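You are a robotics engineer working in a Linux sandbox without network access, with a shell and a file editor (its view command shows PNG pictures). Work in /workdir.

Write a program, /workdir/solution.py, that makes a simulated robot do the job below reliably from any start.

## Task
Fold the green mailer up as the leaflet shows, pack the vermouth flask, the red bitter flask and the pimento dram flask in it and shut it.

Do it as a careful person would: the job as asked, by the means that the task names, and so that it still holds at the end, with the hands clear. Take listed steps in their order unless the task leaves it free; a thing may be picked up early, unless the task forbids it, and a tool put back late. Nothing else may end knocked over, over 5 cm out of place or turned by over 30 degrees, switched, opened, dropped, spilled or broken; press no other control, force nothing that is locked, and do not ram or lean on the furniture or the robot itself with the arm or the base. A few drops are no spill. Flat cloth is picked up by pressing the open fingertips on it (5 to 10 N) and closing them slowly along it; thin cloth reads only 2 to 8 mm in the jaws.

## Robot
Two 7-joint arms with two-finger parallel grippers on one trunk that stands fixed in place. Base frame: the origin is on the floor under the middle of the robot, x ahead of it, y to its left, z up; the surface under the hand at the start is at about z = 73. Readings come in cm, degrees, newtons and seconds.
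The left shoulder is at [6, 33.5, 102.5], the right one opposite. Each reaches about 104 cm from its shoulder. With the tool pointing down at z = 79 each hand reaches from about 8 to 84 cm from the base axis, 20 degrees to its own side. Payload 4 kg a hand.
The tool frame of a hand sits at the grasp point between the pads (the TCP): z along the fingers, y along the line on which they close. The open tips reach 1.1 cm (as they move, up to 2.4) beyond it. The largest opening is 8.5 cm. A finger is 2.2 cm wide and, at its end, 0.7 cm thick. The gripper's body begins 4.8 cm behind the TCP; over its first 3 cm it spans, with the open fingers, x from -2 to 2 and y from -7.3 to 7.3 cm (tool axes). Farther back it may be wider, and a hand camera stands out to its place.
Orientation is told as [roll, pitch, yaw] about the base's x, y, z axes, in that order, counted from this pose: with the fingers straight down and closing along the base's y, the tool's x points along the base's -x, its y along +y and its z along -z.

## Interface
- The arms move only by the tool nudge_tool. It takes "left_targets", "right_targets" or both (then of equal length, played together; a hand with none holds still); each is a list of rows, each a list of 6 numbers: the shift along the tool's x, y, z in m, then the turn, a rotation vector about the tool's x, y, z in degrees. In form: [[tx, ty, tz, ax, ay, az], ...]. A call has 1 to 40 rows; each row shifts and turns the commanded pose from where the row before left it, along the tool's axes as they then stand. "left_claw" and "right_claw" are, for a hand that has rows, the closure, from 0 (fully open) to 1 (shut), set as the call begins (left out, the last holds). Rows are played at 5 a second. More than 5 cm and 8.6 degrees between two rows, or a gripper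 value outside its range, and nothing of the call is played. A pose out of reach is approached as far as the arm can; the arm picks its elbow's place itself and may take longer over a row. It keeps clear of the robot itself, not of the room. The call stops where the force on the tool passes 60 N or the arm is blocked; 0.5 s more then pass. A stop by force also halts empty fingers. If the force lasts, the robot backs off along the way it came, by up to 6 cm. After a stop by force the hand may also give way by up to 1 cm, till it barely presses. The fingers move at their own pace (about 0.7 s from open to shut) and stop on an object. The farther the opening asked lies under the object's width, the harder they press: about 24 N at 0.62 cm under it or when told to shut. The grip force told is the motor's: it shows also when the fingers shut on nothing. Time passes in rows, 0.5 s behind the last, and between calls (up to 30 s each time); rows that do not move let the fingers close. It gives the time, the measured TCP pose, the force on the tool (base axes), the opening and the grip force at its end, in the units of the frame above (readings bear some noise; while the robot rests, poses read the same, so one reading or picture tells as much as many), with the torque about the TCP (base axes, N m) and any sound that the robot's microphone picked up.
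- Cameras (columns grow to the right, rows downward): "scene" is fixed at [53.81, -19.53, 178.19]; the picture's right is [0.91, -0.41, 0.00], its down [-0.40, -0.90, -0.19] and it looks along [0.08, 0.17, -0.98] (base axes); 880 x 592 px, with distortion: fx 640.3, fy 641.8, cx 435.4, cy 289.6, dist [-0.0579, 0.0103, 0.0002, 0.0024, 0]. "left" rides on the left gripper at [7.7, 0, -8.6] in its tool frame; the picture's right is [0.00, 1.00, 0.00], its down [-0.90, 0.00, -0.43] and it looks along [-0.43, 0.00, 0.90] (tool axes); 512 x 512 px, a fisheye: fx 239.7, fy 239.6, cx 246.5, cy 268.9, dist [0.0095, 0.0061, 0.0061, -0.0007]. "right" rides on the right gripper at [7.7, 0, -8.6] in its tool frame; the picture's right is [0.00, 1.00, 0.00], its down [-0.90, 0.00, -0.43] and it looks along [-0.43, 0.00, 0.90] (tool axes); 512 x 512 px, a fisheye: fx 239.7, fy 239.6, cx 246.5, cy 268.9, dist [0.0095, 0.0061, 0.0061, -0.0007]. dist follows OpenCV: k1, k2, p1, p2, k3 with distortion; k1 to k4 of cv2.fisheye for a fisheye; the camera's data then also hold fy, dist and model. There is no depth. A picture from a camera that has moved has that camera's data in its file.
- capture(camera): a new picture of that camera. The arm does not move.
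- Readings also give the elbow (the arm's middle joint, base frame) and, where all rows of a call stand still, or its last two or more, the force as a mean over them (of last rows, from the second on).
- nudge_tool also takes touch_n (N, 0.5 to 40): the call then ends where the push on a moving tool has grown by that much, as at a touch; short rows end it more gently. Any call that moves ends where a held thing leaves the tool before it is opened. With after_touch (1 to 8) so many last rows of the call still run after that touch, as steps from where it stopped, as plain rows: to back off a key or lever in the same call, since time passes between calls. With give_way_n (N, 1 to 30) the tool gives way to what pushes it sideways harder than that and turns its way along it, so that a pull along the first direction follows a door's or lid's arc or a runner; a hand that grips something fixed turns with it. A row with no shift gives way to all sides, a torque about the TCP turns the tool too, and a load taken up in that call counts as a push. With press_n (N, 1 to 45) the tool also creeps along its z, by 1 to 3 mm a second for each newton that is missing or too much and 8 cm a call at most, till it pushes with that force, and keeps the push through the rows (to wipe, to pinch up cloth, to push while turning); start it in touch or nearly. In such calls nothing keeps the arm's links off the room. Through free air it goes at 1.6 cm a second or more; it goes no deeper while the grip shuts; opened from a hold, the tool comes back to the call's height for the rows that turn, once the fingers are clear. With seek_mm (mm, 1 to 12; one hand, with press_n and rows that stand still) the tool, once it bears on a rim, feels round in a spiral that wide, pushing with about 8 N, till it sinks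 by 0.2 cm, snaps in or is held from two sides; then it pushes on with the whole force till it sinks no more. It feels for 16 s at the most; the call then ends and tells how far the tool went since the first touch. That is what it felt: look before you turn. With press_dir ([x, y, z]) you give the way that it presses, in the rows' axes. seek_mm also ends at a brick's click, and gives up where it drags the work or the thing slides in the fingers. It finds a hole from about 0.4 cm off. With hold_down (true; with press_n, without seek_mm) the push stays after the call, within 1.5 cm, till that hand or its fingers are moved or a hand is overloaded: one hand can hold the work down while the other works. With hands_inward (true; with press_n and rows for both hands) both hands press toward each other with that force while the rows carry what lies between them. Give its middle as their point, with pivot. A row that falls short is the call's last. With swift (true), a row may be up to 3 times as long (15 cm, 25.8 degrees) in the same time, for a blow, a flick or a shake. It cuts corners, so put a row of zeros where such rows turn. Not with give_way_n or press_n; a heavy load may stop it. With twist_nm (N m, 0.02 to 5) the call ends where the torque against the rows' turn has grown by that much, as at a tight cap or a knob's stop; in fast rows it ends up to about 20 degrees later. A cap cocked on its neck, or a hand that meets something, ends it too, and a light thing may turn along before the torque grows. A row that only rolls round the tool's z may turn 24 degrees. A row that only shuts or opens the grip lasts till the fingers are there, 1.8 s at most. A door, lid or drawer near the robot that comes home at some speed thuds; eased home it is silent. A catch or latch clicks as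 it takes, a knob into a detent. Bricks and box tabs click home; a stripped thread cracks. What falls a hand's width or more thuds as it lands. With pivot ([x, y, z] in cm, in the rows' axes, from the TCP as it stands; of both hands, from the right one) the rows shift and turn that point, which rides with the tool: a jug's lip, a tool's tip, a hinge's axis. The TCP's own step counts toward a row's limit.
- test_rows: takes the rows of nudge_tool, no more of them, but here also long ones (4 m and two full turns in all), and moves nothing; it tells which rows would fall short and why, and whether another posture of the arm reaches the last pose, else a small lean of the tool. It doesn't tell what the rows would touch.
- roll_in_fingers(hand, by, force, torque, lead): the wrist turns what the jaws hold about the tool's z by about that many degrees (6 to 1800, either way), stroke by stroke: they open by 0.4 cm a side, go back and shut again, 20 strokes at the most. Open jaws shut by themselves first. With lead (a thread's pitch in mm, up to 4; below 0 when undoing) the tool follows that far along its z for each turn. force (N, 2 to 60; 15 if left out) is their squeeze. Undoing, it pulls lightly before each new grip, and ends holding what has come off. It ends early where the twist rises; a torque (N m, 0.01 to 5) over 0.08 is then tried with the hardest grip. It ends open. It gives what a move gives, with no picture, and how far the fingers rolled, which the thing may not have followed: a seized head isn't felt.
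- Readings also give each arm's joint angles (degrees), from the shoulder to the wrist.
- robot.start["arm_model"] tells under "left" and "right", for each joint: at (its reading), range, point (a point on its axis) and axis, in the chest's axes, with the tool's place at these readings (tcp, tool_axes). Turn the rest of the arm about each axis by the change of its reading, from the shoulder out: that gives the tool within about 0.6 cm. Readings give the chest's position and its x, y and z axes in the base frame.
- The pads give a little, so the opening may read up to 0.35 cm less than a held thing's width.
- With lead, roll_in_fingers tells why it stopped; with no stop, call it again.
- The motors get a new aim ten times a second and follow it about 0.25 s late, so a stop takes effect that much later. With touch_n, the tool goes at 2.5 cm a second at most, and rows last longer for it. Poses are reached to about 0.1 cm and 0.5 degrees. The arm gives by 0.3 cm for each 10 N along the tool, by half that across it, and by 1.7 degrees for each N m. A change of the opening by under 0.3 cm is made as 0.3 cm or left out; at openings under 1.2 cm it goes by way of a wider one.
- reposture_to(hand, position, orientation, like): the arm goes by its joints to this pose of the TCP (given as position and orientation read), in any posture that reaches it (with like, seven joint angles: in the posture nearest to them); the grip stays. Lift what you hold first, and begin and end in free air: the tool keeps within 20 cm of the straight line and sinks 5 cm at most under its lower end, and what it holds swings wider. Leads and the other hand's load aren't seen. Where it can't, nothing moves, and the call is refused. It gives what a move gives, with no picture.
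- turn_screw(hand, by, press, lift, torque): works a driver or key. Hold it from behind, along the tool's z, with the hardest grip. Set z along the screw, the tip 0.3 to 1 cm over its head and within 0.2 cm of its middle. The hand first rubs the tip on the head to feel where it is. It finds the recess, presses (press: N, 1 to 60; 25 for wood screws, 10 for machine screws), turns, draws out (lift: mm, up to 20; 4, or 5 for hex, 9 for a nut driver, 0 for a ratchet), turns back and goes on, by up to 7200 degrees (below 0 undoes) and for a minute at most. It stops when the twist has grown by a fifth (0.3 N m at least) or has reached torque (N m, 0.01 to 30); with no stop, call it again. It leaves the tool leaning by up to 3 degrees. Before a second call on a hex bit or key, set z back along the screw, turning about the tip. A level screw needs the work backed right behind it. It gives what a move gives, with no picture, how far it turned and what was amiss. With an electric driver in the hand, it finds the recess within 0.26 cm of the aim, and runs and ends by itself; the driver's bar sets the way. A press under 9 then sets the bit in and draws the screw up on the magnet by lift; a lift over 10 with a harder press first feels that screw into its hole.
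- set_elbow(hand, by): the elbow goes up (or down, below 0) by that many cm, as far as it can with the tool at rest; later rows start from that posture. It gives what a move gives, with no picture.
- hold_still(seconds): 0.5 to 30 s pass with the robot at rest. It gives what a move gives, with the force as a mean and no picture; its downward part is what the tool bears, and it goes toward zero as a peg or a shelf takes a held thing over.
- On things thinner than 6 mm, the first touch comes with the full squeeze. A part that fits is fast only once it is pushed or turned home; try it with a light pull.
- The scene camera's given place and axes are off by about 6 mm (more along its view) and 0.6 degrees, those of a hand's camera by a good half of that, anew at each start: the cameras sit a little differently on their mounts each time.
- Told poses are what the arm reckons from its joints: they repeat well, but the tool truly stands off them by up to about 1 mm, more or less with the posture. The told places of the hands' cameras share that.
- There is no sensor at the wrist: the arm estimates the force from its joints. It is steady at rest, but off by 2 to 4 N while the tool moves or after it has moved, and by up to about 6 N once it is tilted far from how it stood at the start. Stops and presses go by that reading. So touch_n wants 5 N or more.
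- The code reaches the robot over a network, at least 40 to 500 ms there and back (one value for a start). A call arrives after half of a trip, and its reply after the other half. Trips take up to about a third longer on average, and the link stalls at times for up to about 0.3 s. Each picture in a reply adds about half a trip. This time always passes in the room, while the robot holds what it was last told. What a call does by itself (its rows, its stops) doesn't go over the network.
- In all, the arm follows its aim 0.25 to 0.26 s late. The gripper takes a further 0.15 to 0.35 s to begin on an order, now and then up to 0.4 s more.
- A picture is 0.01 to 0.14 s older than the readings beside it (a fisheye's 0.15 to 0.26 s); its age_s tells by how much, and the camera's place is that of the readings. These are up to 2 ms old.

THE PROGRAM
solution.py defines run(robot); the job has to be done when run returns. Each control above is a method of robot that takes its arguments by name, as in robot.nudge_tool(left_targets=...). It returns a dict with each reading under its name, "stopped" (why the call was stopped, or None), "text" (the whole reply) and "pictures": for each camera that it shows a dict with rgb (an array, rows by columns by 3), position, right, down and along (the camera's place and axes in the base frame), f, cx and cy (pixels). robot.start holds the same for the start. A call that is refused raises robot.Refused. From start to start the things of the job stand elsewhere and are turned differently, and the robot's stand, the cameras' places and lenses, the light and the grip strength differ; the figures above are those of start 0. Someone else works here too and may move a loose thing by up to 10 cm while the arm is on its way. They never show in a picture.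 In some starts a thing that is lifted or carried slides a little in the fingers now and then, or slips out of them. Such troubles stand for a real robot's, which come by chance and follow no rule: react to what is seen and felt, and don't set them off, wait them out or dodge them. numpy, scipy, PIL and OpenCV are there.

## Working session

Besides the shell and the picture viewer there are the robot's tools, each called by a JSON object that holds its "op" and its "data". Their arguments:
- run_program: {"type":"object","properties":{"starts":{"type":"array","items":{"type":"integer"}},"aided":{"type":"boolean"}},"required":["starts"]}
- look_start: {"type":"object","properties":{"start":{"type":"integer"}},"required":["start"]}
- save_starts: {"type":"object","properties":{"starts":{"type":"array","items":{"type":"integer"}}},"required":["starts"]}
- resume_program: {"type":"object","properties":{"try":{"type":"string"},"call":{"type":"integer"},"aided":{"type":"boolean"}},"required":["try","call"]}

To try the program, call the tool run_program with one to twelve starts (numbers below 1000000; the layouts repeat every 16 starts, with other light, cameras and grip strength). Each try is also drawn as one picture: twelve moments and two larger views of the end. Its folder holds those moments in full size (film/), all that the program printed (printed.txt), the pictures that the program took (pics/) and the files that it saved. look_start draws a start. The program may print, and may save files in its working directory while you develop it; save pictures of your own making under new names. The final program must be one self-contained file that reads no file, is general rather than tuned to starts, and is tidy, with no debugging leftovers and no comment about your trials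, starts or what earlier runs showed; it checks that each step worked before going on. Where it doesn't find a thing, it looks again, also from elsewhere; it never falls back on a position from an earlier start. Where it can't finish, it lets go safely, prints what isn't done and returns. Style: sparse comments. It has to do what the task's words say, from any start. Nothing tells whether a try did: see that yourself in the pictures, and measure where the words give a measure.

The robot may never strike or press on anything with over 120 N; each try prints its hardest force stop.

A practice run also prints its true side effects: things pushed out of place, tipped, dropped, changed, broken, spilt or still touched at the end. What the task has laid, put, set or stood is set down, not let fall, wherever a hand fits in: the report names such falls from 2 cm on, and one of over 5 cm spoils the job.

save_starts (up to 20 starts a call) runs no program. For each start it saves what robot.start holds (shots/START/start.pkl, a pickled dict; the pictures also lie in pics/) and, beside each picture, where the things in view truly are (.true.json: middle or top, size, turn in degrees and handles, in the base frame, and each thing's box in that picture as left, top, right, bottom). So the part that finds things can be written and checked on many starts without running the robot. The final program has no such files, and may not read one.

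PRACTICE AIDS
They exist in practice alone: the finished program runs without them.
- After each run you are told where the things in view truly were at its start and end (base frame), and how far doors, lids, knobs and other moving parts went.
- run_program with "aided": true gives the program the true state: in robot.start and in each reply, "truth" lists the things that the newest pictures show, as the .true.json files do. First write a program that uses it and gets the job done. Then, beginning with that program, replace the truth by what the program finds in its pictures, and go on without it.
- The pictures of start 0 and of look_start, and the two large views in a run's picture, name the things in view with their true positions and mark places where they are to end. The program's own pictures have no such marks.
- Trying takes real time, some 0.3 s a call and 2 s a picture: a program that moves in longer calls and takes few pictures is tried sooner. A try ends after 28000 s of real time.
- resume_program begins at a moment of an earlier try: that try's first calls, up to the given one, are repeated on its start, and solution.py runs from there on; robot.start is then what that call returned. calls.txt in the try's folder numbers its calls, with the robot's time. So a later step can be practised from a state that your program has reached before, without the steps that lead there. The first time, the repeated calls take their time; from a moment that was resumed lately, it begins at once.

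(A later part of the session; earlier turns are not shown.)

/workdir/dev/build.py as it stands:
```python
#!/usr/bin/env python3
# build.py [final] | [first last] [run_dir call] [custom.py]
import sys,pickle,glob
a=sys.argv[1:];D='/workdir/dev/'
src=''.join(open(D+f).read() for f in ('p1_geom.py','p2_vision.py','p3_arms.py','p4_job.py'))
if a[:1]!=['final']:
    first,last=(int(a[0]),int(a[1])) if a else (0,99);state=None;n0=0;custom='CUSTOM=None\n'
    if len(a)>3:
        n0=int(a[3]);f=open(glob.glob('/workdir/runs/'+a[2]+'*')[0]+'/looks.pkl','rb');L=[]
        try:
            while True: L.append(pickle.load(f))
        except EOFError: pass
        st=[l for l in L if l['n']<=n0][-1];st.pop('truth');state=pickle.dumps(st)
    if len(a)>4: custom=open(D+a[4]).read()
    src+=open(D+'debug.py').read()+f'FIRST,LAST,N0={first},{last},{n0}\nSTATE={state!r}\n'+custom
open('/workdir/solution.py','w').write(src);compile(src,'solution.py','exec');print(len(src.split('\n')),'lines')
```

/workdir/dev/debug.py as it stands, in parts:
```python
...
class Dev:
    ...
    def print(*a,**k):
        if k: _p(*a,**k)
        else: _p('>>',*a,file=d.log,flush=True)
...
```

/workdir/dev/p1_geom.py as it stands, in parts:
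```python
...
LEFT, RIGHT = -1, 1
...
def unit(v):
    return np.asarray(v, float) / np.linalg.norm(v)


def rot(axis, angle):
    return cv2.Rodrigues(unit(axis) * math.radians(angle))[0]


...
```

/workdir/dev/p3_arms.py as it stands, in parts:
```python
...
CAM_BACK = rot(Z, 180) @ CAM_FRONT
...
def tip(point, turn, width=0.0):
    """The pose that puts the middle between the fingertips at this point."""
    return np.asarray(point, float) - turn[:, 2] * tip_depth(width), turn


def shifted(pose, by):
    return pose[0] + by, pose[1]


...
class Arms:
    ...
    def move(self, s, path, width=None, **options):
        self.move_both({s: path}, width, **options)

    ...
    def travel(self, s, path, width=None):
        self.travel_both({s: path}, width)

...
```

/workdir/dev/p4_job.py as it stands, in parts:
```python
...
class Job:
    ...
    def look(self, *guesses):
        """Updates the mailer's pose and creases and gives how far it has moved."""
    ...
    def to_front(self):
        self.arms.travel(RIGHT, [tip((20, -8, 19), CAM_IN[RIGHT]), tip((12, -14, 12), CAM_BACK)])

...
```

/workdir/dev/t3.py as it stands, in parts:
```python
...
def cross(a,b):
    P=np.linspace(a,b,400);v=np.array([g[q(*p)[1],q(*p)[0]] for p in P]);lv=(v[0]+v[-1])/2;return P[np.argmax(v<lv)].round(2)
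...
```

```bash
cd /workdir; cat dev/p3_arms.py; cat dev/p1_geom.py; cat dev/debug.py; cat dev/c1.py; cat dev/show.sh
```

```text
# ---------------------------------------------------------------- the arms

JAWS = 8.5
SHOULDER = {s: np.array([6.0, -33.5 * s, 102.5]) for s in SIDE}

POSTURE = [-10, 25, -45, 85, 18, 78, 145]

# Upright hands in the mailer's frame, named by where the hand's camera sticks out.
CAM_FRONT = np.column_stack([-Y, -X, -Z])
CAM_BACK = rot(Z, 180) @ CAM_FRONT
CAM_IN = {s: rot(Z, -90 * s) @ CAM_FRONT for s in SIDE}


def lean(s, angle, turn):
    """The hand leaning out to its own side."""
    return rot(Y, s * angle) @ turn


def tip_depth(width):
    return math.sqrt(5.7**2 - (width / 2 - 0.6) ** 2) - 3.28


def tip(point, turn, width=0.0):
    """The pose that puts the middle between the fingertips at this point."""
    return np.asarray(point, float) - turn[:, 2] * tip_depth(width), turn


def shifted(pose, by):
    return pose[0] + by, pose[1]


def gap(a, b):
    return np.linalg.norm(a[0] - b[0]), np.linalg.norm(rotvec(a[1].T @ b[1]))


class Arms:
    """Moves the hands through poses given in the mailer's frame."""

    def __init__(self, robot):
        self.robot, self.reply = robot, robot.start
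        self.origin, self.turn = np.zeros(3), np.eye(3)
        self.aim = {s: self.measured(s) for s in SIDE}
        self.clicks = 0

    def reading(self, s, name):
        return self.reply[f"{SIDE[s]}_{name}"]

    def measured(self, s):
        turn = Rotation.from_euler("xyz", self.reading(s, "orientation"), degrees=True).as_matrix()
        return np.array(self.reading(s, "position"), float), turn @ np.diag([-1.0, 1.0, -1.0])

    def width(self, s):
        return self.reading(s, "gripper_width")

    def local(self, pose):
        return self.turn.T @ (pose[0] - self.origin), self.turn.T @ pose[1]

    def pose(self, s):
        return self.local(self.aim[s])

    def note(self, reply):
        self.reply = reply
        self.clicks += sum(line.count("click") for line in reply["text"].splitlines()
                           if line.startswith("heard"))
        return reply["stopped"] or ""

    def wait(self, seconds):
        self.note(self.robot.hold_still(seconds=seconds))

    def fill_in(self, s, path, step):
        poses, last = [], self.aim[s]
        for point, turn in path:
            goal = self.origin + self.turn @ point, self.turn @ turn
            distance, angle = gap(last, goal)
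            count = max(1, math.ceil(max(distance / step, angle / 8) - 1e-6))
            spin = np.radians(rotvec(last[1].T @ goal[1]))
            poses += [(last[0] + t * (goal[0] - last[0]), last[1] @ cv2.Rodrigues(t * spin)[0])
                      for t in np.arange(1, count + 1) / count]
            last = goal
        return poses

    def play(self, paths, widths, step=4.0, resumes=4, **options):
        """Plays a path for each hand together and gives why it was stopped, if it was."""
        poses = {s: self.fill_in(s, path, step) for s, path in paths.items()}
        count = max(len(p) for p in poses.values())
        poses = {s: p + p[-1:] * (count - len(p)) for s, p in poses.items()}
        options.update({SIDE[s] + "_claw": 1 - w / JAWS for s, w in widths.items() if w is not None})
        done = 0
        while done < count:
            part = {s: p[done:done + 40] for s, p in poses.items()}
            for s in part:
                options[SIDE[s] + "_targets"] = [
                    [*map(float, a[1].T @ (b[0] - a[0]) / 100), *map(float, rotvec(a[1].T @ b[1]))]
                    for a, b in zip([self.aim[s]] + part[s], part[s])]
                self.aim[s] = part[s][-1]
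            stopped = self.note(self.robot.nudge_tool(**options))
            if stopped or "press_n" in options:
                self.aim.update({s: self.measured(s) for s in part})
            if not stopped:
                done += 40
            elif "held thing left" in stopped and "press_n" not in options and resumes:
                # Card that springs off a finger is told as a lost load: go on from here.
                resumes -= 1
                misses = [[np.dot(gap(self.aim[s], pose), (1, 0.3)) for pose in part[s]] for s in part]
                done += int(np.argmin(np.sum(misses, axis=0)))
                if any(max(np.divide(gap(self.aim[s], poses[s][done]), (4.9, 8.5))) > 1 for s in part):
                    return stopped
            else:
                return stopped
        return ""

    def move_both(self, paths, width=None, **options):
        stopped = self.play(paths, dict.fromkeys(paths, width), **options)
        if stopped and "held thing left" not in stopped:
            raise Failed(f"a hand was {stopped}")

    def move(self, s, path, width=None, **options):
        self.move_both({s: path}, width, **options)

    def settle(self, s):
        """In free air the hand stands where it is aimed; a press may have shifted that aim."""
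        distance, angle = gap(self.aim[s], self.measured(s))
        if distance > 0.15 or angle > 0.7:
            self.aim[s] = self.measured(s)
        if distance > 2.5:
            raise Failed(f"the {SIDE[s]} hand fell short")

    def travel_both(self, paths, width=None):
        self.move_both(paths, width)
        for s in paths:
            self.settle(s)

    def travel(self, s, path, width=None):
        self.travel_both({s: path}, width)

    def reposture(self, s):
        """Brings the arm, high over the table, into the posture that all paths reckon with."""
        place = np.array([42.0, -26.0 * s, 108.0])
        self.play({s: [self.local((place, self.aim[s][1]))]}, {})
        try:
            self.note(self.robot.reposture_to(hand=SIDE[s], position=place.tolist(),
                                              orientation=[0, 0, 0], like=POSTURE))
        except self.robot.Refused as refusal:
            print(refusal)
        self.aim[s] = self.measured(s)

    def spin_to(self, s, pose, middle=60):
        """A path between upright poses that leaves the last joint within half a turn of middle."""
        start = self.pose(s)
        change = (pose[1] @ start[1].T)[:2, 0]
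        change = math.degrees(math.atan2(change[1], change[0]))
        here, there = (self.origin + self.turn @ p[0] - SHOULDER[s] for p in (start, pose))
        swing = math.degrees(math.atan2(there[1], there[0]) - math.atan2(here[1], here[0]))
        joint = self.reading(s, "joint angles")[6] + s * (change - swing)
        change -= s * 360 * round((joint - middle) / 360)
        return [(start[0] + t * (pose[0] - start[0]), rot(Z, t * change) @ start[1])
                for t in (0.2, 0.4, 0.6, 0.8)] + [pose]

    def press(self, s, pose, force, rows=5, **options):
        self.move(s, [pose] * rows, press_n=force, press_dir=[*map(float, -pose[1][2])], **options)

    def let_up(self, s):
        """Ends a press."""
        self.move(s, [shifted(self.pose(s), Z)])
        self.aim[s] = self.measured(s)


"""Folds the mailer blank into a box, packs the three flasks in it and shuts it.

Lengths are in cm and angles in degrees. The mailer's frame has its origin on the table under
the middle of the base panel, Y toward the lid and X to the right as seen from the front wall.
"""
import math

import cv2
import numpy as np
from scipy.optimize import least_squares
from scipy.spatial.transform import Rotation

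X, Y, Z = np.eye(3)
LEFT, RIGHT = -1, 1
SIDE = {LEFT: "left", RIGHT: "right"}
TABLE = 73.0
CARD = 0.3


class Failed(Exception):
    """A step did not work."""


def unit(v):
    return np.asarray(v, float) / np.linalg.norm(v)


def rot(axis, angle):
    return cv2.Rodrigues(unit(axis) * math.radians(angle))[0]


def rotvec(turn):
    return Rotation.from_matrix(turn).as_rotvec(degrees=True)


def wrap(angle):
    return (angle + 180) % 360 - 180


def cos_sin(angle):
    return math.cos(math.radians(angle)), math.sin(math.radians(angle))


# ---------------------------------------------------------------- the mailer

def mirrored(half):
    return half + [(-x, y) for x, y in reversed(half)]


def cutting_pattern():
    """Each panel's parent, a point on its crease, the way it extends and its corners."""
    panels = {
        "base": (None, None, None, mirrored([(9.8, -5.9), (9.8, 5.9)])),
        "front": ("base", (0, -5.9), -Y, mirrored(
            [(0, -10.2), (0.8, -10.55), (1.15, -11.35), (9.5, -11.35), (9.5, -5.9)])),
        "back": ("base", (0, 5.9), Y, mirrored([(9.5, 5.9), (9.5, 11.4)])),
        "lid": ("back", (0, 11.4), Y, mirrored([(8.7, 11.4), (8.7, 22.85)])),
        "tuck": ("lid", (0, 22.85), Y, mirrored(
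            [(8.15, 22.85), (8.15, 25.8), (7.85, 26.7), (7.2, 27.35), (6.2, 27.65)])),
    }
    ear = [(9.5, 6.25), (14.95, 6.25), (14.95, 9.55), (12.6, 10.95), (9.5, 11.15)]
    for s, side in SIDE.items():
        for name, parent, corners in (
            ("front ear", "front", [(x, -y) for x, y in ear]),
            ("back ear", "back", ear),
            ("outer", "base", [(9.8, -6), (15.35, -6), (15.35, 6), (9.8, 6)]),
            ("top", side + " outer", [(15.35, -5.6), (16, -5.6), (16, 5.6), (15.35, 5.6)]),
            ("inner", side + " top", [(16, -5.55), (21.35, -5.25), (21.35, 5.25), (16, 5.55)]),
            ("wing", "lid", [(8.7, 11.65), (9.8, 12.05), (10.8, 12.85), (11.7, 13.85),
                             (13.2, 16.4), (13.25, 20.55), (8.7, 22.15)]),
        ):
            corners = [(s * x, y) for x, y in corners]
            panels[f"{side} {name}"] = (parent, corners[0], s * X, corners)
    return panels


def rim_points(corners, step=0.7):
    """Points all round a panel, anticlockwise."""
    ring = np.array(corners, float)
    if cv2.contourArea(ring.astype(np.float32), oriented=True) < 0:
        ring = ring[::-1]
    points = np.vstack([np.linspace(a, b, math.ceil(np.linalg.norm(b - a) / step), endpoint=False)
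                        for a, b in zip(ring, np.roll(ring, -1, axis=0))])
    return np.column_stack([points, np.full(len(points), CARD / 2)])


PANELS = cutting_pattern()
RIMS = {name: rim_points(panel[3]) for name, panel in PANELS.items()}
RIM_ENDS = np.cumsum([len(rim) for rim in RIMS.values()])
FLAT = {name: 0.0 for name in PANELS if name != "base"}


def frame_of(state):
    return np.array([state["x"], state["y"], TABLE]), rot(Z, state["yaw"])


def rims_of(state):
    """Rim points and their panels' normals in the base frame, for a pose and crease angles."""
    poses = {"base": frame_of(state)}
    for name in FLAT:
        parent, crease, way, _ = PANELS[name]
        shift, turn = poses[parent]
        crease = np.array([*crease, CARD / 2])
        fold = rot((way[1], -way[0], 0), state[name])
        poses[name] = shift + turn @ (crease - fold @ crease), turn @ fold
    points = np.vstack([RIMS[n] @ poses[n][1].T + poses[n][0] for n in PANELS])
    normals = np.repeat([poses[n][1][:, 2] for n in PANELS], np.diff(RIM_ENDS, prepend=0), axis=0)
    return points, normals




# ================= DEV ONLY
import pickle, sys, traceback
SHORT={'front':'F','back':'B','lid':'L','tuck':'T'}
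TRUE={'front':'front wall','back':'back wall','lid':'lid','tuck':'tuck flap'}
for _s in ('left','right'):
    for _a,_b,_c in (('front ear','front ear','fe'),('back ear','back ear','be'),('outer','outer wall','o'),('top','wall top','t'),('inner','inner wall','i'),('wing','lid wing','w')):
        SHORT[f'{_s} {_a}']=_s[0]+_c;TRUE[f'{_s} {_a}']=f'{_s} {_b}'
class Dev:
    def __init__(s,robot):
        s.time=0;s.r=robot;s.start=robot.start;s.Refused=robot.Refused;s.n=N0;s.log=open('log.txt','w');s.T={};s.seen={};s.shown={};s.job=None;s.upd(robot.start);s.pics=[];s.looks=open('looks.pkl','wb')
    def upd(s,r):
        t={x['name']:x for x in r.get('truth',[])};s.T.update(t);s.seen.update(t)
    def P(s,*a): print(*a,file=s.log,flush=True)
    def angles(s,T): return {k:T['green mailer '+v]['now'] for k,v in TRUE.items() if 'green mailer '+v in T}
    def changes(s):
        o=[]
        for k,v in s.angles(s.T).items():
            if abs(v-s.shown.get(k,0))>=(0.9 if (v>80 or v<60) and k in('front','back','tuck','lid') else 2.5): s.shown[k]=v;o.append('%s=%.0f'%(SHORT[k],v))
        for k,t in s.T.items():
            if k=='green mailer' or 'flask' in k:
                v=np.array([*t['centre'],t['yaw'],t.get('tilt',0)],float)
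                if k not in s.shown or np.max(np.abs(v-s.shown[k])/((.35,.35,.5,2,4) if 'flask' in k else (.15,.15,.5,1.5,4)))>1:
                    s.shown[k]=v;o.append('%s(%.1f,%.1f,%.1f y%.0f t%.0f)'%(k[0].upper() if 'flask' in k else 'box',*v))
        return ' '.join(o)
    def __getattr__(s,name):
        def call(**k):
            r=getattr(s.r,name)(**k);s.n+=1;s.upd(r)
            f=sys._getframe(1)
            while f and (f.f_locals.get('self').__class__.__name__=='Arms' or f.f_code.co_name in('view','views','haul','<listcomp>','<lambda>','rest')): f=f.f_back
            o='%d %s:%d'%(s.n,f.f_code.co_name,f.f_lineno)
            if name=='capture':
                s.pics.append((k['camera'],s.n));c=s.changes()
                if c: s.P(o,'cap',c)
                return r
            a=s.job.arms
            for h in ('left','right'):
                if h+'_targets' in k:
                    o+=' %s %.1f,%.1f,%.1f f%.0f,%.0f,%.0f w%.1f'%(h[0],*(a.turn.T@(r[h+'_position']-a.origin)),*(a.turn.T@r[h+'_ft_force']),r[h+'_gripper_width'])
                    if r[h+'_grasp_force']>12 and r[h+'_gripper_width']>0.2: o+=' g%.0f'%r[h+'_grasp_force']
            ex=[l for l in r['text'].split('\n') if not l.startswith(('left_','right_','time','chest','left joints','right joints','stopped'))]
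            st=r['stopped'] or ''
            st='TOUCH' if 'as much as was asked' in st else 'LEFT' if 'held thing left' in st else 'STOP '+st if st else ''
            if any('reach' in l for l in ex) or name=='reposture_to': ex=[[round(x) for x in r[h+'_joint angles']] for h in('left','right')]+ex
            s.P(o,'|',s.changes(),st,*ex);s.time=r['time']
            return r
        return call
    def report(s,tag,*extra):
        j=s.job;m=s.seen.get('green mailer');o='## %s n=%d t=%.0f sup %.2f'%(tag,s.n,s.time,_SUP[0])
        if m and j.box: o+=' err %.2f,%.2f,%.1f'%(j.box['x']-m['centre'][0],j.box['y']-m['centre'][1],wrap(j.box['yaw']-m['yaw']))
        A=s.angles(s.seen)
        if j.box: o+=' '+' '.join('%s %.0f/%s'%(SHORT[k],j.box[k],'%.0f'%A[k] if k in A else '?') for k in SHORT if (abs(j.box[k]-A[k])>4 if k in A else False) or any(k in g for g in extra))
        s.P(o)
        pickle.dump(dict(tag=tag,n=s.n,pics=s.pics,truth=s.seen,guesses=extra,box=j.box,site=j.site,mounts=dict(j.mounts),flasks=dict(j.flasks),table=j.table,aim=dict(j.arms.aim)),s.looks);s.looks.flush()
        s.pics=[];s.seen={}
_SUP=[0];_refine=refine;_lid=lid_angle;_packed=Job.packed
def refine(*a,**k):
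    r=_refine(*a,**k);_SUP[0]=r[1];return r
def lid_angle(*a):
    r=_lid(*a);print('lid_angle',r);return r
def _pk(self):
    r=_packed(self);print({k:round(float(v),1) for k,v in r.items()});return r
Job.packed=_pk
def _wrap(name):
    f=getattr(Job,name)
    def g(self,*a):
        self.robot.seen={} if name!='survey' else self.robot.seen
        try: return f(self,*a)
        finally: self.robot.report(name,*a)
    setattr(Job,name,g)
for _n in ('look','survey','calibrate'): _wrap(_n)
def run(robot):
    global print
    d=Dev(robot);job=d.job=Job(d);_p=print
    def print(*a,**k):
        if k: _p(*a,**k)
        else: _p('>>',*a,file=d.log,flush=True)
    if STATE:
        st=pickle.loads(STATE);job.mounts.update(st['mounts']);job.site=st['site'];job.flasks=st['flasks'];job.table=st['table'];job.adopt(st['box']);job.seen=[];job.snapped=set(job.rolled())
    try:
        if CUSTOM: CUSTOM(job)
        for i,step in list(enumerate(job.steps()))[FIRST:LAST]:
            d.P('==== step',i,'from call',d.n,*[[round(x) for x in job.arms.reading(h,'joint angles')] for h in(-1,1)]);step()
            if i==0: d.P('site',job.site)
        d.P('==== END at',d.n)
    except Exception as e:
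        d.P('==== FAILED',repr(e),traceback.format_exc()[-700:] if not isinstance(e,Failed) else '')
        try: job.withdraw()
        except Exception as e: d.P(repr(e))
def CUSTOM(job):
    a=job.arms;mv=a.move
    def move(s,path,*x,**k):
        if len(path)<12: return mv(s,path,*x,**k)
        for p in path: mv(s,[p],*x,**k)
    a.move=move
    job.to_front()
    job.lift_edge(RIGHT, CAM_BACK, np.array([5, 5.9, 0]), -Y, 17.3, 1.6, 52, 0.5)
#!/bin/bash
# usage: show.sh RUN [grep -E pattern] [tail n]
cd /workdir
for d in runs/$1*; do echo "--- $d"; grep -E "${2:-.}" $d/log.txt | tail -${3:-400} | cut -c1-${W:-190}; done
```

```bash
cd /workdir; cat dev/p2_vision.py
```

```text
# ---------------------------------------------------------------- pictures

def sample(image, pixels):
    pixels = pixels.astype(np.float32)
    return cv2.remap(image, pixels[..., 0], pixels[..., 1], cv2.INTER_LINEAR)


class View:
    """A picture, with its pixels told apart as green card, wood or neither."""

    def __init__(self, camera, picture, mounts):
        self.camera, self.picture, self.mounts = camera, picture, mounts
        self.place = np.array(picture["position"], float)
        self.axes = np.column_stack([picture[k] for k in ("right", "down", "along")])
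        rgb = cv2.GaussianBlur(np.asarray(picture["rgb"], np.float32), (0, 0), 0.7)
        red, green, blue = np.moveaxis(np.log(rgb + 5), 2, 0)
        self.colour = np.dstack([0.35 * green, red - green, blue - green])
        warm, light = red - blue, rgb[..., 1]
        self.green = np.where(warm < 0.95, np.clip((2 * green - red - blue) / 0.66, 0, 1), 0)
        wood_warm = np.percentile(warm[(light > 55) & (self.green < 0.3)], 70)
        wood = (warm > 0.62 * wood_warm) & (warm < wood_warm + 0.3) & (self.green < 0.4)
        self.wood = (wood & (light > 0.36 * np.median(light[wood & (light > 55)]))).astype(np.float32)
        self.votes = (self.green > 0.5) - self.wood

    def project(self, points):
        mount = self.mounts[self.camera]
        local = ((points - self.place) @ self.axes - mount[:3]) @ cv2.Rodrigues(np.radians(mount[3:]))[0]
        x, y, z = np.moveaxis(local, -1, 0)
        k = self.picture["dist"]
        if self.picture["model"] == "fisheye":
            r = np.hypot(x, y) + 1e-9
            t = np.minimum(np.arctan2(r, z), 1.5)
            t = t * (1 + t**2 * (k[0] + t**2 * (k[1] + t**2 * (k[2] + t**2 * k[3]))))
            u, v = x * t / r, y * t / r
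        else:
            a, b = x / z, y / z
            q = a * a + b * b
            gain = 1 + q * (k[0] + q * (k[1] + q * k[4]))
            u = a * gain + 2 * k[2] * a * b + k[3] * (q + 2 * a * a)
            v = b * gain + 2 * k[3] * a * b + k[2] * (q + 2 * b * b)
        p = self.picture
        return np.stack([p["f"] * u + p["cx"], p["fy"] * v + p["cy"]], -1)

    def faces(self, rims):
        """Which face of the card each rim point shows to the camera."""
        points, normals = rims
        return np.sign(np.einsum("ij,ij->i", self.place - points, normals))[:, None]

    def outline(self, rims, faces):
        return self.project(rims[0] + rims[1] * faces * CARD / 2)

    def silhouette(self, pixels):
        mask = np.zeros(self.green.shape, np.uint8)
        for ring in np.split(np.rint(pixels * 8).astype(np.int32), RIM_ENDS[:-1]):
            cv2.fillPoly(mask, [ring], 1, shift=3)
        return mask

    def agreement(self, rims):
        """Green less wood under the model, in square cm."""
        mask = self.silhouette(self.outline(rims, self.faces(rims)))
        scale = np.linalg.norm(rims[0][:RIM_ENDS[0]].mean(0) - self.place) / self.picture["f"]
        return cv2.mean(self.votes, mask)[0] * cv2.countNonZero(mask) * scale**2

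    def edges(self, rims, reach):
        """Pairs points of the model's silhouette with the nearest edge from green to wood."""
        faces = self.faces(rims)
        pixels = self.outline(rims, faces)
        mask = self.silhouette(pixels).astype(np.float32)
        ahead = np.vstack([np.roll(ring, -1, 0) - np.roll(ring, 1, 0)
                           for ring in np.split(pixels, RIM_ENDS[:-1])])
        out = ahead[:, ::-1] * (-1, 1) * faces / (np.linalg.norm(ahead, axis=1, keepdims=True) + 1e-9)
        steps = np.arange(-reach - 3, reach + 3.1, 0.5)
        lines = pixels[:, None] + steps[None, :, None] * out[:, None]
        covered, middle = sample(mask, lines), len(steps) // 2
        on_edge = (covered[:, middle + 4:middle + 7].max(1) < 0.1) & (covered[:, middle - 5] > 0.9)
        green, wood = sample(self.green, lines), sample(self.wood, lines)
        inside, outside = green[:, :-11], green[:, 11:]
        level = (inside + outside) / 2
        before, after = green[:, 5:-6] - level, green[:, 6:-5] - level
        found = (inside > 0.55) & (wood[:, 11:] > 0.9) & (before >= 0) & (after < 0)
        offset = np.where(found, steps[5:-6] + 0.5 * before / np.maximum(before - after, 1e-6), 99)
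        offset = offset[np.arange(len(offset)), np.abs(offset).argmin(1)]
        paired = on_edge & (offset < 99)
        wrong = (wood[:, middle - 6] > 0.9) | (green[:, middle + 6] > 0.7)
        return {"index": np.flatnonzero(paired), "faces": faces[paired], "out": out[paired],
                "target": (pixels + offset[:, None] * out)[paired],
                "close": int(np.sum(on_edge & (np.abs(offset) < 2))),
                "wrong": int(np.sum(on_edge & wrong & (np.abs(offset) >= 2)))}


def agreement(views, state):
    rims = rims_of(state)
    return sum(view.agreement(rims) for view in views)


def search(views, state, spans, rounds=3, pull=0.0):
    """Coarse fit: tries each free value over its span in turn. A change must gain pull a degree."""
    guess, best = state, agreement(views, state)
    for scale in 0.4 ** np.arange(rounds):
        for name, span in spans.items():
            middle = state[name]
            for change in (0.25, -0.25, 0.5, -0.5, 0.75, -0.75, 1, -1):
                trial = {**state, name: middle + change * span * scale}
                score = agreement(views, trial) - pull * sum(abs(trial[n] - guess[n]) for n in spans)
                if score > best + 0.3:
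                    state, best = trial, score
    return state


def relocate(views, state):
    """Coarse fit of the pose after the mailer has been moved."""
    shifts = np.arange(-12, 13, 3)
    guesses = [{**state, "x": state["x"] + dx, "y": state["y"] + dy, "yaw": state["yaw"] + turn}
               for dx in shifts for dy in shifts for turn in (0, -20, 20)]
    return search(views, max(guesses, key=lambda guess: agreement(views, guess)),
                  {"x": 3, "y": 3, "yaw": 16}, rounds=4)


def refine(views, state, spreads, calibrate=False):
    """Fine fit to the edges, also of the cameras' mounts if asked. Gives the state and its support."""
    names, mounts = list(spreads), views[0].mounts
    cameras = sorted({view.camera for view in views}) if calibrate else []
    start = np.array([state[n] for n in names] + [0.0] * 6 * len(cameras))
    spread = np.array([spreads[n] for n in names] + [0.3] * 6 * len(cameras))

    def unpack(values):
        for i, camera in enumerate(cameras):
            mounts[camera] = values[len(names) + 6 * i:][:6].copy()
        return {**state, **dict(zip(names, values))}

    def residuals(values):
        points, normals = rims_of(unpack(values))
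        errors = np.concatenate([
            np.sum((view.outline((points[p["index"]], normals[p["index"]]), p["faces"])
                    - p["target"]) * p["out"], axis=1) for view, p in zip(views, pairs)])
        errors = errors / (1 + (errors / tolerance) ** 2) ** 0.4
        return np.concatenate([errors, (values - start) / spread])

    values = np.concatenate([start[:len(names)], *(mounts[c] for c in cameras)])
    for reach, tolerance in ((9, 4.0), (5, 2.0), (3, 1.0), (3, 1.0)):
        rims = rims_of(unpack(values))
        pairs = [view.edges(rims, reach) for view in views]
        values = least_squares(residuals, values, x_scale=spread, max_nfev=6).x
    close, wrong = (sum(p[key] for p in pairs) for key in ("close", "wrong"))
    return unpack(values), close / (close + wrong + 10)


def grid(origin, turn, half, step):
    """Points of a plane as an image; columns run along its x, rows along its y."""
    xs, ys = (np.arange(-h, h + step / 2, step) for h in half)
    return origin + xs[None, :, None] * turn[:, 0] + ys[:, None, None] * turn[:, 1]


def lid_angle(views, state):
    """The angle of a nearly shut lid at which its print looks alike to all cameras, if there is one."""
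    origin, turn = frame_of(state)

    def likeness(angle):
        tilt = turn @ rot(X, angle - 90)
        plane = grid(origin + turn @ (0, 5.85, 5.65) + tilt @ (0, -5.7, CARD / 2), tilt, (8.2, 5.2), 0.15)
        prints = np.array([sample(view.colour[..., 0], view.project(plane)) for view in views])
        prints = [cv2.GaussianBlur(p, (0, 0), 1) - cv2.GaussianBlur(p, (0, 0), 5) for p in prints]
        return np.corrcoef([p.ravel() for p in prints])[np.triu_indices(len(views), 1)].mean()

    best = max(range(66, 95), key=likeness)
    return best if likeness(best) > 0.4 else None


ROOM = grid(np.array([52.0, 8.0, TABLE]), np.eye(3), (46, 62), 0.5)


def table_map(views, layer):
    return np.max([sample(getattr(view, layer), view.project(ROOM)) for view in views], axis=0)


def find_blank(views):
    green = cv2.morphologyEx((table_map(views, "green") > 0.6).astype(np.uint8), cv2.MORPH_OPEN,
                             np.ones((9, 9), np.uint8))
    count, labels, stats, _ = cv2.connectedComponentsWithStats(green)
    if count < 2:
        return None, 0
    middle = ROOM[labels == 1 + stats[1:, cv2.CC_STAT_AREA].argmax()].mean(0)
    guesses = []
    for yaw in range(-270, 90, 10):
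        x, y, _ = middle - rot(Z, yaw) @ (4.3 * Y)
        guesses.append({**FLAT, "x": x, "y": y, "yaw": yaw})
    guesses.sort(key=lambda state: -agreement(views, state))
    found = [search(views, state, {"x": 4, "y": 4, "yaw": 10}) for state in guesses[:4]]
    best = max(found, key=lambda state: agreement(views, state))
    return refine(views, best, {"x": 3, "y": 3, "yaw": 10}, calibrate=True)


# Glass, paper, and band with cap, as View.colour gives them relative to the paper.
FLASKS = {
    "vermouth": ((-0.35, 0.15, -0.1), (0, 0, 0), (-0.2, -0.5, -0.33)),
    "red bitter": ((-0.38, 0.38, -0.08), (0, 0, 0), (-0.35, 0.9, -0.05)),
    "pimento dram": ((-0.32, 0.2, -0.15), (0, 0, 0), (-0.05, 0.18, -0.85)),
}
FLASK_TOP = 2.2
BODY = -1.15


def flask_pattern(heading, step):
    """Where a lying flask shows glass, paper and its own colour; its cap points to heading."""
    plane = grid(np.zeros(3), np.eye(3), (step * round(4.8 / step),) * 2, step) @ rot(Z, heading)
    along, across = plane[..., 0], np.abs(plane[..., 1])

    def patch(half, low, high):
        return (across <= half) & (along >= low) & (along <= high)

    colour = (patch(1.4, -0.35, 1.15) & ~patch(0.5, -0.3, 0.9)) | patch(0.7, 2.9, 4.05)
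    return patch(1.95, -4.15, 1.9) & ~patch(1.6, -3.75, 1.35), patch(1.4, -3.05, -0.65), colour


def match_flasks(view, plane, headings, kinds):
    """Best (score, middle, heading) for each kind of flask whose top lies in this plane."""
    step = np.linalg.norm(plane[0, 1] - plane[0, 0])
    image = sample(view.colour, view.project(plane))
    power = np.sum(image**2, axis=2)
    best = {kind: (0.0, None, 0.0) for kind in kinds}
    for heading in headings:
        parts = np.array(flask_pattern(heading, step), np.float32)
        areas = parts.sum((1, 2))
        sums = np.array([cv2.filter2D(image, -1, part) for part in parts])
        spread = cv2.filter2D(power, -1, parts.sum(0)) - np.sum(sums.sum(0) ** 2, axis=2) / areas.sum()
        for kind in kinds:
            look = np.array(FLASKS[kind], np.float32)
            look -= areas @ look / areas.sum()
            contrast = float(areas @ np.sum(look**2, axis=1))
            shared = np.einsum("pijc,pc->ij", sums, look)
            score = shared / np.sqrt(contrast * np.maximum(spread, 0.45 * contrast))
            at = np.unravel_index(score.argmax(), score.shape)
            if score[at] > best[kind][0]:
                best[kind] = (float(score[at]), plane[at] - FLASK_TOP * Z, float(heading))
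    return best


def focus_flask(view, kind, found, reach=1.5):
    """Sharpens a rough find."""
    _, middle, heading = found
    plane = grid(middle + FLASK_TOP * Z, np.eye(3), (5 + reach,) * 2, 0.125)
    return match_flasks(view, plane, heading + np.arange(-15, 16, 2.5), [kind])[kind]


def find_flasks(views, kinds, plane=None):
    if plane is None:
        plane = grid(np.array([50.0, 0.0, TABLE + FLASK_TOP]), np.eye(3), (36, 52), 0.4)
    best = {}
    for view in views:
        for kind, found in match_flasks(view, plane, range(0, 360, 15), kinds).items():
            found = focus_flask(view, kind, found)
            if found[0] > best.get(kind, (0.78,))[0]:
                best[kind] = found
    return best


def cells(points):
    """Column and row of points of the table in ROOM."""
    return np.rint((points[..., :2] - ROOM[0, 0, :2]) / 0.5).astype(np.int32)


def footprint(state):
    mask = np.zeros(ROOM.shape[:2], np.uint8)
    for ring in np.split(cells(rims_of(state)[0]), RIM_ENDS[:-1]):
        cv2.fillPoly(mask, [ring], 1)
    return mask


def open_table(views, state):
    """Where the table is bare or under the blank, without holes of a flask's size."""
    bare = cv2.morphologyEx((table_map(views, "wood") > 0.6).astype(np.uint8), cv2.MORPH_OPEN,
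                            np.ones((5, 5), np.uint8))
    bare = cv2.morphologyEx(bare | footprint(state), cv2.MORPH_CLOSE, np.ones((17, 17), np.uint8))
    labels = cv2.connectedComponents(bare)[1]
    column, row = cells(frame_of(state)[0])
    return (labels == labels[row, column]).astype(np.uint8)


def clearance(mask):
    """Distance in cm from each cell to the nearest cell outside the mask."""
    return 0.5 * cv2.distanceTransform(mask.astype(np.uint8), cv2.DIST_L2, 5)
```

```bash
cd /workdir; for d in runs/046*; do echo "--- $d"; grep -E "^site" $d/log.txt; grep -E "lift_edge" $d/log.txt | head -4 | tail -2 | cut -c1-160; done; cat runs/047*/log.txt | cut -c1-170
```

```text
--- runs/046_start1
site {'x': np.float64(42.5), 'y': 13, 'yaw': -90}
76 lift_edge:1103 r 5.0,-6.0,13.8 f-1,-4,-0 w5.0 | F=5 B=50 ro=3 box(44.9,13.6,77.7 y-90 t50) 
77 lift_edge:1106 r 5.0,-15.0,5.6 f-1,1,-1 w5.0 | F=1 B=18 box(43.1,13.6,75.0 y-90 t18) 
--- runs/046_start10
site {'x': np.float64(43.0), 'y': 13, 'yaw': -90}
76 lift_edge:1103 r 5.0,-6.0,13.8 f-0,-4,-0 w5.0 | F=7 B=48 lo=4 ro=4 box(44.5,13.1,77.5 y-83 t48) 
77 lift_edge:1106 r 5.1,-14.9,5.5 f-2,-2,0 w5.0 | F=1 B=17 box(42.8,12.9,74.8 y-83 t17) 
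--- runs/046_start11
site {'x': np.float64(43.5), 'y': 13, 'yaw': -90}
76 lift_edge:1103 r 4.9,-6.3,14.0 f2,-8,8 w5.1 | F=38 B=36 lo=4 ro=4 box(46.0,13.4,76.6 y-89 t36) 
77 lift_edge:1106 r 5.0,-14.9,5.5 f-0,1,2 w4.9 | F=16 B=14 box(45.1,13.4,74.6 y-89 t14) LEFT
--- runs/046_start12
site {'x': np.float64(42.0), 'y': 16, 'yaw': -90}
80 lift_edge:1103 r 5.0,-6.0,13.8 f1,-4,1 w5.0 | F=5 B=50 ro=3 box(44.6,15.9,77.7 y-92 t50) 
81 lift_edge:1106 r 5.0,-14.9,5.5 f1,1,-0 w5.0 | F=1 B=18 box(42.8,15.9,75.0 y-91 t18) 
--- runs/046_start13
site {'x': np.float64(43.5), 'y': 13, 'yaw': -90}
59 lift_edge:1103 r 5.1,-6.0,13.7 f-1,-5,-0 w5.1 | F=6 B=49 lo=3 ro=4 box(46.4,12.3,77.7 y-85 t49) 
60 lift_edge:1106 r 5.1,-14.9,5.5 f-0,2,-0 w5.1 | F=1 B=18 box(44.6,12.2,74.9 y-85 t18) 
--- runs/046_start15
site {'x': np.float64(42.0), 'y': 16, 'yaw': -90}
68 lift_edge:1103 r 5.0,-5.9,13.8 f2,-2,-1 w5.0 | F=10 B=6 box(42.2,15.6,73.7 y-90 t6) 
69 lift_edge:1106 r 5.0,-15.0,5.5 f1,-1,1 w5.0 |  
--- runs/046_start2
site {'x': np.float64(43.5), 'y': 13, 'yaw': -90}
66 lift_edge:1103 r 5.0,-5.9,13.7 f1,-5,-0 w5.0 | F=5 B=50 ro=3 box(45.8,13.0,77.7 y-91 t50) 
67 lift_edge:1106 r 5.0,-14.9,5.5 f1,1,-0 w5.0 | F=1 B=18 box(43.9,13.0,75.0 y-91 t18) 
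--- runs/046_start3
site {'x': np.float64(39.5), 'y': 18, 'yaw': -90}
92 lift_edge:1103 r 5.0,-5.8,14.0 f-2,0,2 w5.0 | F=11 B=7 box(39.4,17.9,73.9 y-90 t7) 
93 lift_edge:1106 r 4.9,-14.8,5.7 f0,-2,2 w5.0 |  
--- runs/046_start4
site {'x': np.float64(39.0), 'y': 18, 'yaw': -90}
102 lift_edge:1103 r 5.0,-6.0,14.0 f0,-3,0 w5.0 | F=6 B=50 lo=3 ro=4 box(40.8,18.2,77.7 y-87 t50) 
103 lift_edge:1106 r 4.9,-14.9,5.6 f1,1,0 w5.0 | F=1 B=18 box(38.9,18.1,74.9 y-87 t18) 
--- runs/046_start5
site {'x': np.float64(41.5), 'y': 17, 'yaw': -90}
56 lift_edge:1103 r 5.0,-6.0,13.7 f-2,-4,-0 w5.0 | F=7 B=48 lo=4 ro=4 box(42.9,15.3,77.5 y-88 t48) 
57 lift_edge:1106 r 5.0,-14.9,5.4 f-0,1,0 w5.0 | F=1 B=17 box(41.2,15.2,74.9 y-88 t17) 
--- runs/046_start6
site {'x': np.float64(43.5), 'y': 13, 'yaw': -90}
69 lift_edge:1103 r 5.1,-5.9,13.7 f0,-2,-1 w5.0 | F=7 B=48 lo=4 ro=4 box(45.2,14.3,77.6 y-82 t48) 
70 lift_edge:1106 r 5.0,-15.0,5.4 f-2,0,0 w5.0 | F=1 B=18 box(43.6,14.1,74.9 y-82 t18) 
--- runs/046_start7
site {'x': np.float64(41.0), 'y': 18, 'yaw': -90}
80 lift_edge:1103 r 5.0,-5.9,13.8 f2,-4,-0 w5.0 | F=6 B=50 lo=3 ro=3 box(43.4,18.0,77.7 y-89 t50) 
81 lift_edge:1106 r 5.1,-14.9,5.5 f2,-1,1 w5.0 | F=1 B=18 box(41.5,18.0,75.0 y-89 t18) 
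65 to_front:1109 r 12.0,-14.0,14.4 f1,-1,-1 w0.0 | box(41.9,15.7,73.2 y-91 t0) V(49.9,-30.6,74.1 y149 t0) R(35.5,-25.7,74.1 y79 t0) P(40.4,-17.0,74.1 y-90 t0) 
66 lift_edge:1087 r 4.9,-13.3,4.1 f1,-0,-0 w5.0 |  
67 move:1539 r 4.8,-12.8,2.1 f2,-1,-1 w5.0 |  
68 move:1540 r 4.7,-12.8,2.2 f0,-6,2 w5.0 |  
69 move:1540 r 4.7,-12.8,2.2 f-1,-7,1 w5.0 |  
70 move:1540 r 5.1,-12.5,2.5 f0,-0,-0 w5.0 |  
71 move:1540 r 5.4,-12.5,2.9 f1,0,1 w5.0 |  
72 move:1540 r 5.4,-12.5,2.9 f1,0,1 w5.0 |  
73 move:1540 r 5.5,-12.3,2.8 f2,-2,0 w5.0 |  
74 move:1540 r 5.6,-12.4,2.8 f2,-8,2 w5.0 |  
75 move:1540 r 5.8,-12.7,2.8 f2,-8,3 w5.0 |  
76 move:1540 r 5.4,-12.8,3.0 f4,-11,-0 w5.1 | B=4 box(42.2,15.5,73.5 y-90 t4) 
77 move:1540 r 5.4,-12.6,4.3 f6,-13,0 w5.1 | F=3 B=8 
78 move:1540 r 5.3,-12.2,5.7 f5,-14,2 w5.1 | F=6 B=11 box(42.3,15.5,74.3 y-90 t11) 
79 move:1540 r 5.2,-11.7,7.2 f5,-15,3 w5.1 | F=9 B=16 ro=3 
80 move:1540 r 5.1,-11.1,8.4 f6,-15,4 w5.1 | F=10 B=20 box(42.6,15.5,75.1 y-90 t20) 
81 move:1540 r 5.0,-10.4,9.8 f6,-17,6 w5.1 | B=24 box(42.8,15.6,75.6 y-90 t24) 
82 move:1540 r 4.9,-9.6,11.1 f3,-15,6 w5.1 | F=12 B=29 lo=4 box(43.1,15.6,76.0 y-90 t29) 
83 move:1540 r 4.8,-8.8,12.3 f3,-14,10 w5.1 | F=14 B=33 box(43.3,15.6,76.4 y-90 t33) 
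84 move:1540 r 4.9,-7.4,13.2 f3,-10,8 w5.1 | F=31 
85 move:1540 r 5.0,-6.1,13.6 f1,-2,0 w5.0 | F=12 B=7 box(42.4,15.6,73.8 y-90 t7) LEFT
86 move:1540 r 5.0,-5.8,13.8 f1,-1,-2 w5.0 |  
87 lift_edge:1106 r 5.0,-14.8,5.6 f2,-2,-1 w5.0 |  
==== END at 87
```

```bash
cd /workdir; sed -n '/==== step 1/,$p' runs/046_start15/log.txt | cut -c1-170 | head -70
```

```text
==== step 1 from call 59 [-86, 80, -106, 111, 39, 70, 163] [-42, 40, -78, 131, 25, 7, 140]
60 pin:799 l 2.7,8.5,3.2 f2,0,-1 w0.0 |  
61 pin:800 l 2.6,8.5,2.8 f-4,-9,35 w0.0 |  
## look n=64 t=101 sup 0.97 err -0.00,-0.08,0.2 
65 to_front:1109 r 12.0,-14.1,14.4 f1,-1,-0 w0.0 |  
66 lift_edge:1087 r 5.0,-13.3,4.1 f0,-0,-1 w5.0 |  
67 lift_edge:1088 r 4.9,-12.8,2.1 f1,-1,0 w5.0 |  
68 lift_edge:1103 r 5.0,-5.9,13.8 f2,-2,-1 w5.0 | F=10 B=6 box(42.2,15.6,73.7 y-90 t6) 
69 lift_edge:1106 r 5.0,-15.0,5.5 f1,-1,1 w5.0 |  
70 break_back_crease:1120 l 2.6,8.8,2.8 f-1,1,14 w0.0 |  
71 from_front:1112 r 21.3,-2.0,22.7 f2,0,0 w5.0 |  
72 break_back_crease:1122 l -22.1,-2.7,22.0 f2,-1,-4 w0.0 | box(41.9,15.5,73.2 y-90 t0) 
73 pin:799 l -10.4,-4.3,2.8 f2,-2,-3 w0.0 |  
74 pin:800 l -10.3,-4.3,2.3 f-2,-1,33 w0.0 |  
## look n=77 t=137 sup 0.87 err 0.07,-0.04,0.5 F 0/10 B 7/7
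>> fold the back wall up: the lid has not come off the table
78 withdraw:769 l -15.6,-4.0,5.0 f2,-2,-3 w0.0 | box(41.6,17.0,73.2 y-91 t0) 
79 withdraw:773 l -15.6,-4.0,25.0 f2,-1,-3 w0.0 |  
80 withdraw:776 l -22.3,-2.3,22.5 f1,-1,-1 w0.0 |  
## look n=83 t=144 sup 0.97 err -0.01,-0.11,0.5 B 7/?
84 pin:799 l 2.7,8.5,3.2 f3,-2,-2 w0.0 |  
85 pin:800 l 2.6,8.4,2.8 f-5,-8,35 w0.0 | box(41.7,17.0,74.0 y-91 t8) 
## look n=88 t=153 sup 0.39 err -0.11,-0.11,0.5 F 0/10
>> fold the back wall up: the mailer is not seen as expected
89 withdraw:769 l -0.9,8.4,7.2 f0,1,-3 w0.0 | box(41.5,17.2,73.1 y-91 t0) 
90 withdraw:773 l -0.8,8.5,25.0 f2,-1,-2 w0.0 |  
91 withdraw:776 l -20.8,-2.1,22.7 f2,0,-2 w0.0 |  
## look n=94 t=162 sup 0.97 err 0.04,-0.10,0.5 B 8/?
95 pin:799 l 2.7,8.5,3.2 f2,-0,-3 w0.0 | box(41.6,17.2,73.9 y-91 t8) 
96 pin:800 l 2.6,8.6,2.8 f-4,-8,36 w0.0 | B=8 
## look n=99 t=170 sup 0.37 err -0.06,-0.10,0.5 F 0/10
>> fold the back wall up: the mailer is not seen as expected
100 withdraw:769 l -0.9,8.6,7.1 f2,-1,-2 w0.0 | box(41.5,17.2,73.1 y-91 t0) 
101 withdraw:773 l -0.8,8.6,25.0 f1,-0,-1 w0.0 |  
102 withdraw:776 l -20.5,-2.1,22.6 f2,-2,-3 w0.0 |  
## look n=105 t=179 sup 0.97 err 0.03,-0.10,0.5 B 9/?
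==== FAILED Failed('could not fold the back wall up') 
```

```bash
cd /workdir; cat > dev/c1.py <<'EOF'
def CUSTOM(job):
    a=job.arms;s=RIGHT;turn=CAM_BACK;crease=np.array([5,5.9,0]);out=-Y;length=17.3;width=5.0
    along, span = np.cross(Z, out), width + 0.7
    def pose(edge, rubber, under, tilt=0):
        reach, slope = math.sqrt(length**2 - edge**2), math.tan(math.radians(tilt))
        a, b = (crease + out * (reach - depth - (edge - z) * slope) + Z * z + along * side * span / 2
                for side, (z, depth) in ((-1, rubber), (1, under)))
        y, z = unit(b - a), rot(along, tilt) @ -Z
        z = unit(z - y * (z @ y))
        y *= np.sign(y @ turn[:, 1])
        x = np.cross(y, z)
        return tip((a + b) / 2 + 1.1 * x * np.sign(x @ out), np.column_stack([x, y, z]), width)
    job.to_front()
    for low,bite,first,push in ((-0.05,0.5,1.6,0),(-0.2,0.5,1.6,0),(-0.05,0.8,1.6,0),(-0.2,0.8,1.6,0),(-0.05,0.3,1.6,0),(-0.2,0.3,1.6,0),(-0.05,0,1.6,10),(-0.2,0,1.6,10)):
        print('variant',low,bite,first,push)
        a.travel(s, [pose(0, (z, -0.5), (z, -0.9)) for z in (2,)], width)
        a.move(s, [pose(0, (z, depth), (z, depth - 0.4)) for z, depth in ((0.4, -0.5), (low, -0.3), (low, 0))])
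        path = [pose(0, (low, bite), (low, -0.4))] * (3 if push else 2)
        path += [pose(z, (z, bite), (low, -0.4)) for z in (first / 2, first, first)]
        if push: a.move(s,path,press_n=push,press_dir=[*map(float, turn.T @ -out)])
        else: a.move(s,path)
        a.move(s,[shifted(a.pose(s),1.5*out+0.5*Z)])
        job.look()
EOF
dev/build.py 99 99 046_start15 64 c1.py
```

```text
1559 lines
```

{"op": "resume_program", "data": {"try": "046_start15", "call": 64, "aided": true}}

```text
start 15: the program ran to its end; ended at 164 s after 57 calls; force stops 0; side effects: kit box back is still touched; picture: runs/048_start15/film.png
truly, at the start (base frame, cm): green mailer middle [35.5, 15.2, 73.1], turned -101.0 degrees; vermouth flask middle [49.9, -30.6, 74.1], turned 149.0 degrees; green mailer inside top [35.9, 15.1, 73.3], turned -101.0 degrees; red bitter flask middle [35.5, -25.7, 74.1], turned 79.0 degrees; pimento dram flask middle [39.6, -14.8, 74.1], turned -65.0 degrees; green mailer back wall middle [44.0, 13.5, 73.1], turned to -0.0 degrees (shut 90.0, open 0.0); green mailer lid middle [52.3, 11.8, 73.1], turned to -0.0 degrees (shut 90.0, open 0.0); green mailer right back ear middle [41.5, 1.7, 73.1], turned to 0.0 degrees (shut 90.0, open 0.0); green mailer right lid wing middle [50.4, 1.3, 73.1], turned to 0.0 degrees (shut 90.0, open 0.0); green mailer left back ear middle [46.2, 25.4, 73.1], turned to 0.0 degrees (shut 90.0, open 0.0); green mailer right outer wall middle [33.1, 2.8, 73.1], turned to -0.0 degrees (shut 90.0, open 0.0); green mailer left lid wing middle [54.6, 22.3, 73.1], turned to 0.0 degrees (shut 90.0, open 0.0); green mailer tuck flap middle [60.3, 10.2, 73.1], turned to -0.0 degrees (shut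 90.0, open 0.0); green mailer right wall top middle [32.5, -0.2, 73.1], turned to 0.0 degrees (shut 90.0, open 0.0); green mailer left outer wall middle [38.0, 27.5, 73.1], turned to -0.0 degrees (shut 90.0, open 0.0); green mailer front wall middle [27.1, 16.9, 73.1], turned to 0.0 degrees (shut 90.0, open 0.0)
truly, at the end (base frame, cm): green mailer middle [42.2, 15.6, 73.2], turned -91.0 degrees; vermouth flask middle [49.9, -30.6, 74.1], turned 149.0 degrees; green mailer inside top [42.6, 15.6, 73.3], turned -91.0 degrees; red bitter flask middle [35.5, -25.7, 74.1], turned 79.0 degrees; pimento dram flask middle [40.4, -17.0, 74.1], turned -90.0 degrees; green mailer back wall middle [50.8, 15.5, 73.1], turned to -0.0 degrees (shut 90.0, open 0.0); green mailer front wall middle [33.5, 15.7, 73.2], turned to 1.2 degrees (shut 90.0, open 0.0); green mailer right front ear middle [33.5, 3.6, 73.2], turned to 0.0 degrees (shut 90.0, open 0.0); green mailer lid middle [59.3, 15.4, 73.1], turned to 0.0 degrees (shut 90.0, open 0.0); green mailer right back ear middle [50.5, 3.4, 73.2], turned to 0.2 degrees (shut 90.0, open 0.0); green mailer right lid wing middle [59.3, 4.7, 73.2], turned to 0.1 degrees (shut 90.0, open 0.0); green mailer right outer wall middle [42.0, 3.0, 73.2], turned to 0.7 degrees (shut 90.0, open 0.0); green mailer left back ear middle [50.8, 27.6, 73.2], turned to 0.1 degrees (shut 90.0, open 0.0); green mailer right wall top middle [42.0, -0.1, 73.2], turned to -0.0 degrees (shut 90.0, open 0.0); green mailer left lid wing middle [59.6, 26.1, 73.2], turned to 0.1 degrees (shut 90.0, open 0.0); green mailer tuck flap middle [67.4, 15.3, 73.2], turned to -0.0 degrees (shut 90.0, open 0.0)
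truly, parts that move: green mailer back wall turns from 90 (shut) to 0 (open) degrees: -0 at the start, -0 to 5.8 on the way, -0 at the end; green mailer lid turns from 90 (shut) to 0 (open) degrees: -0 at the start, -0 to -0 on the way, 0 at the end; green mailer right back ear turns from 90 (shut) to 0 (open) degrees: 0 at the start, 0 to 0.2 on the way, 0.2 at the end; green mailer right lid wing turns from 90 (shut) to 0 (open) degrees: 0 at the start, 0 to 0.1 on the way, 0.1 at the end; green mailer left back ear turns from 90 (shut) to 0 (open) degrees: 0 at the start, 0 to 0.1 on the way, 0.1 at the end; green mailer right outer wall turns from 90 (shut) to 0 (open) degrees: -0 at the start, -0 to 1.1 on the way, 0.7 at the end; green mailer left lid wing turns from 90 (shut) to 0 (open) degrees: 0 at the start, 0 to 0.1 on the way, 0.1 at the end; green mailer tuck flap turns from 90 (shut) to 0 (open) degrees: -0 at the start, -0 to -0 on the way, -0 at the end
```

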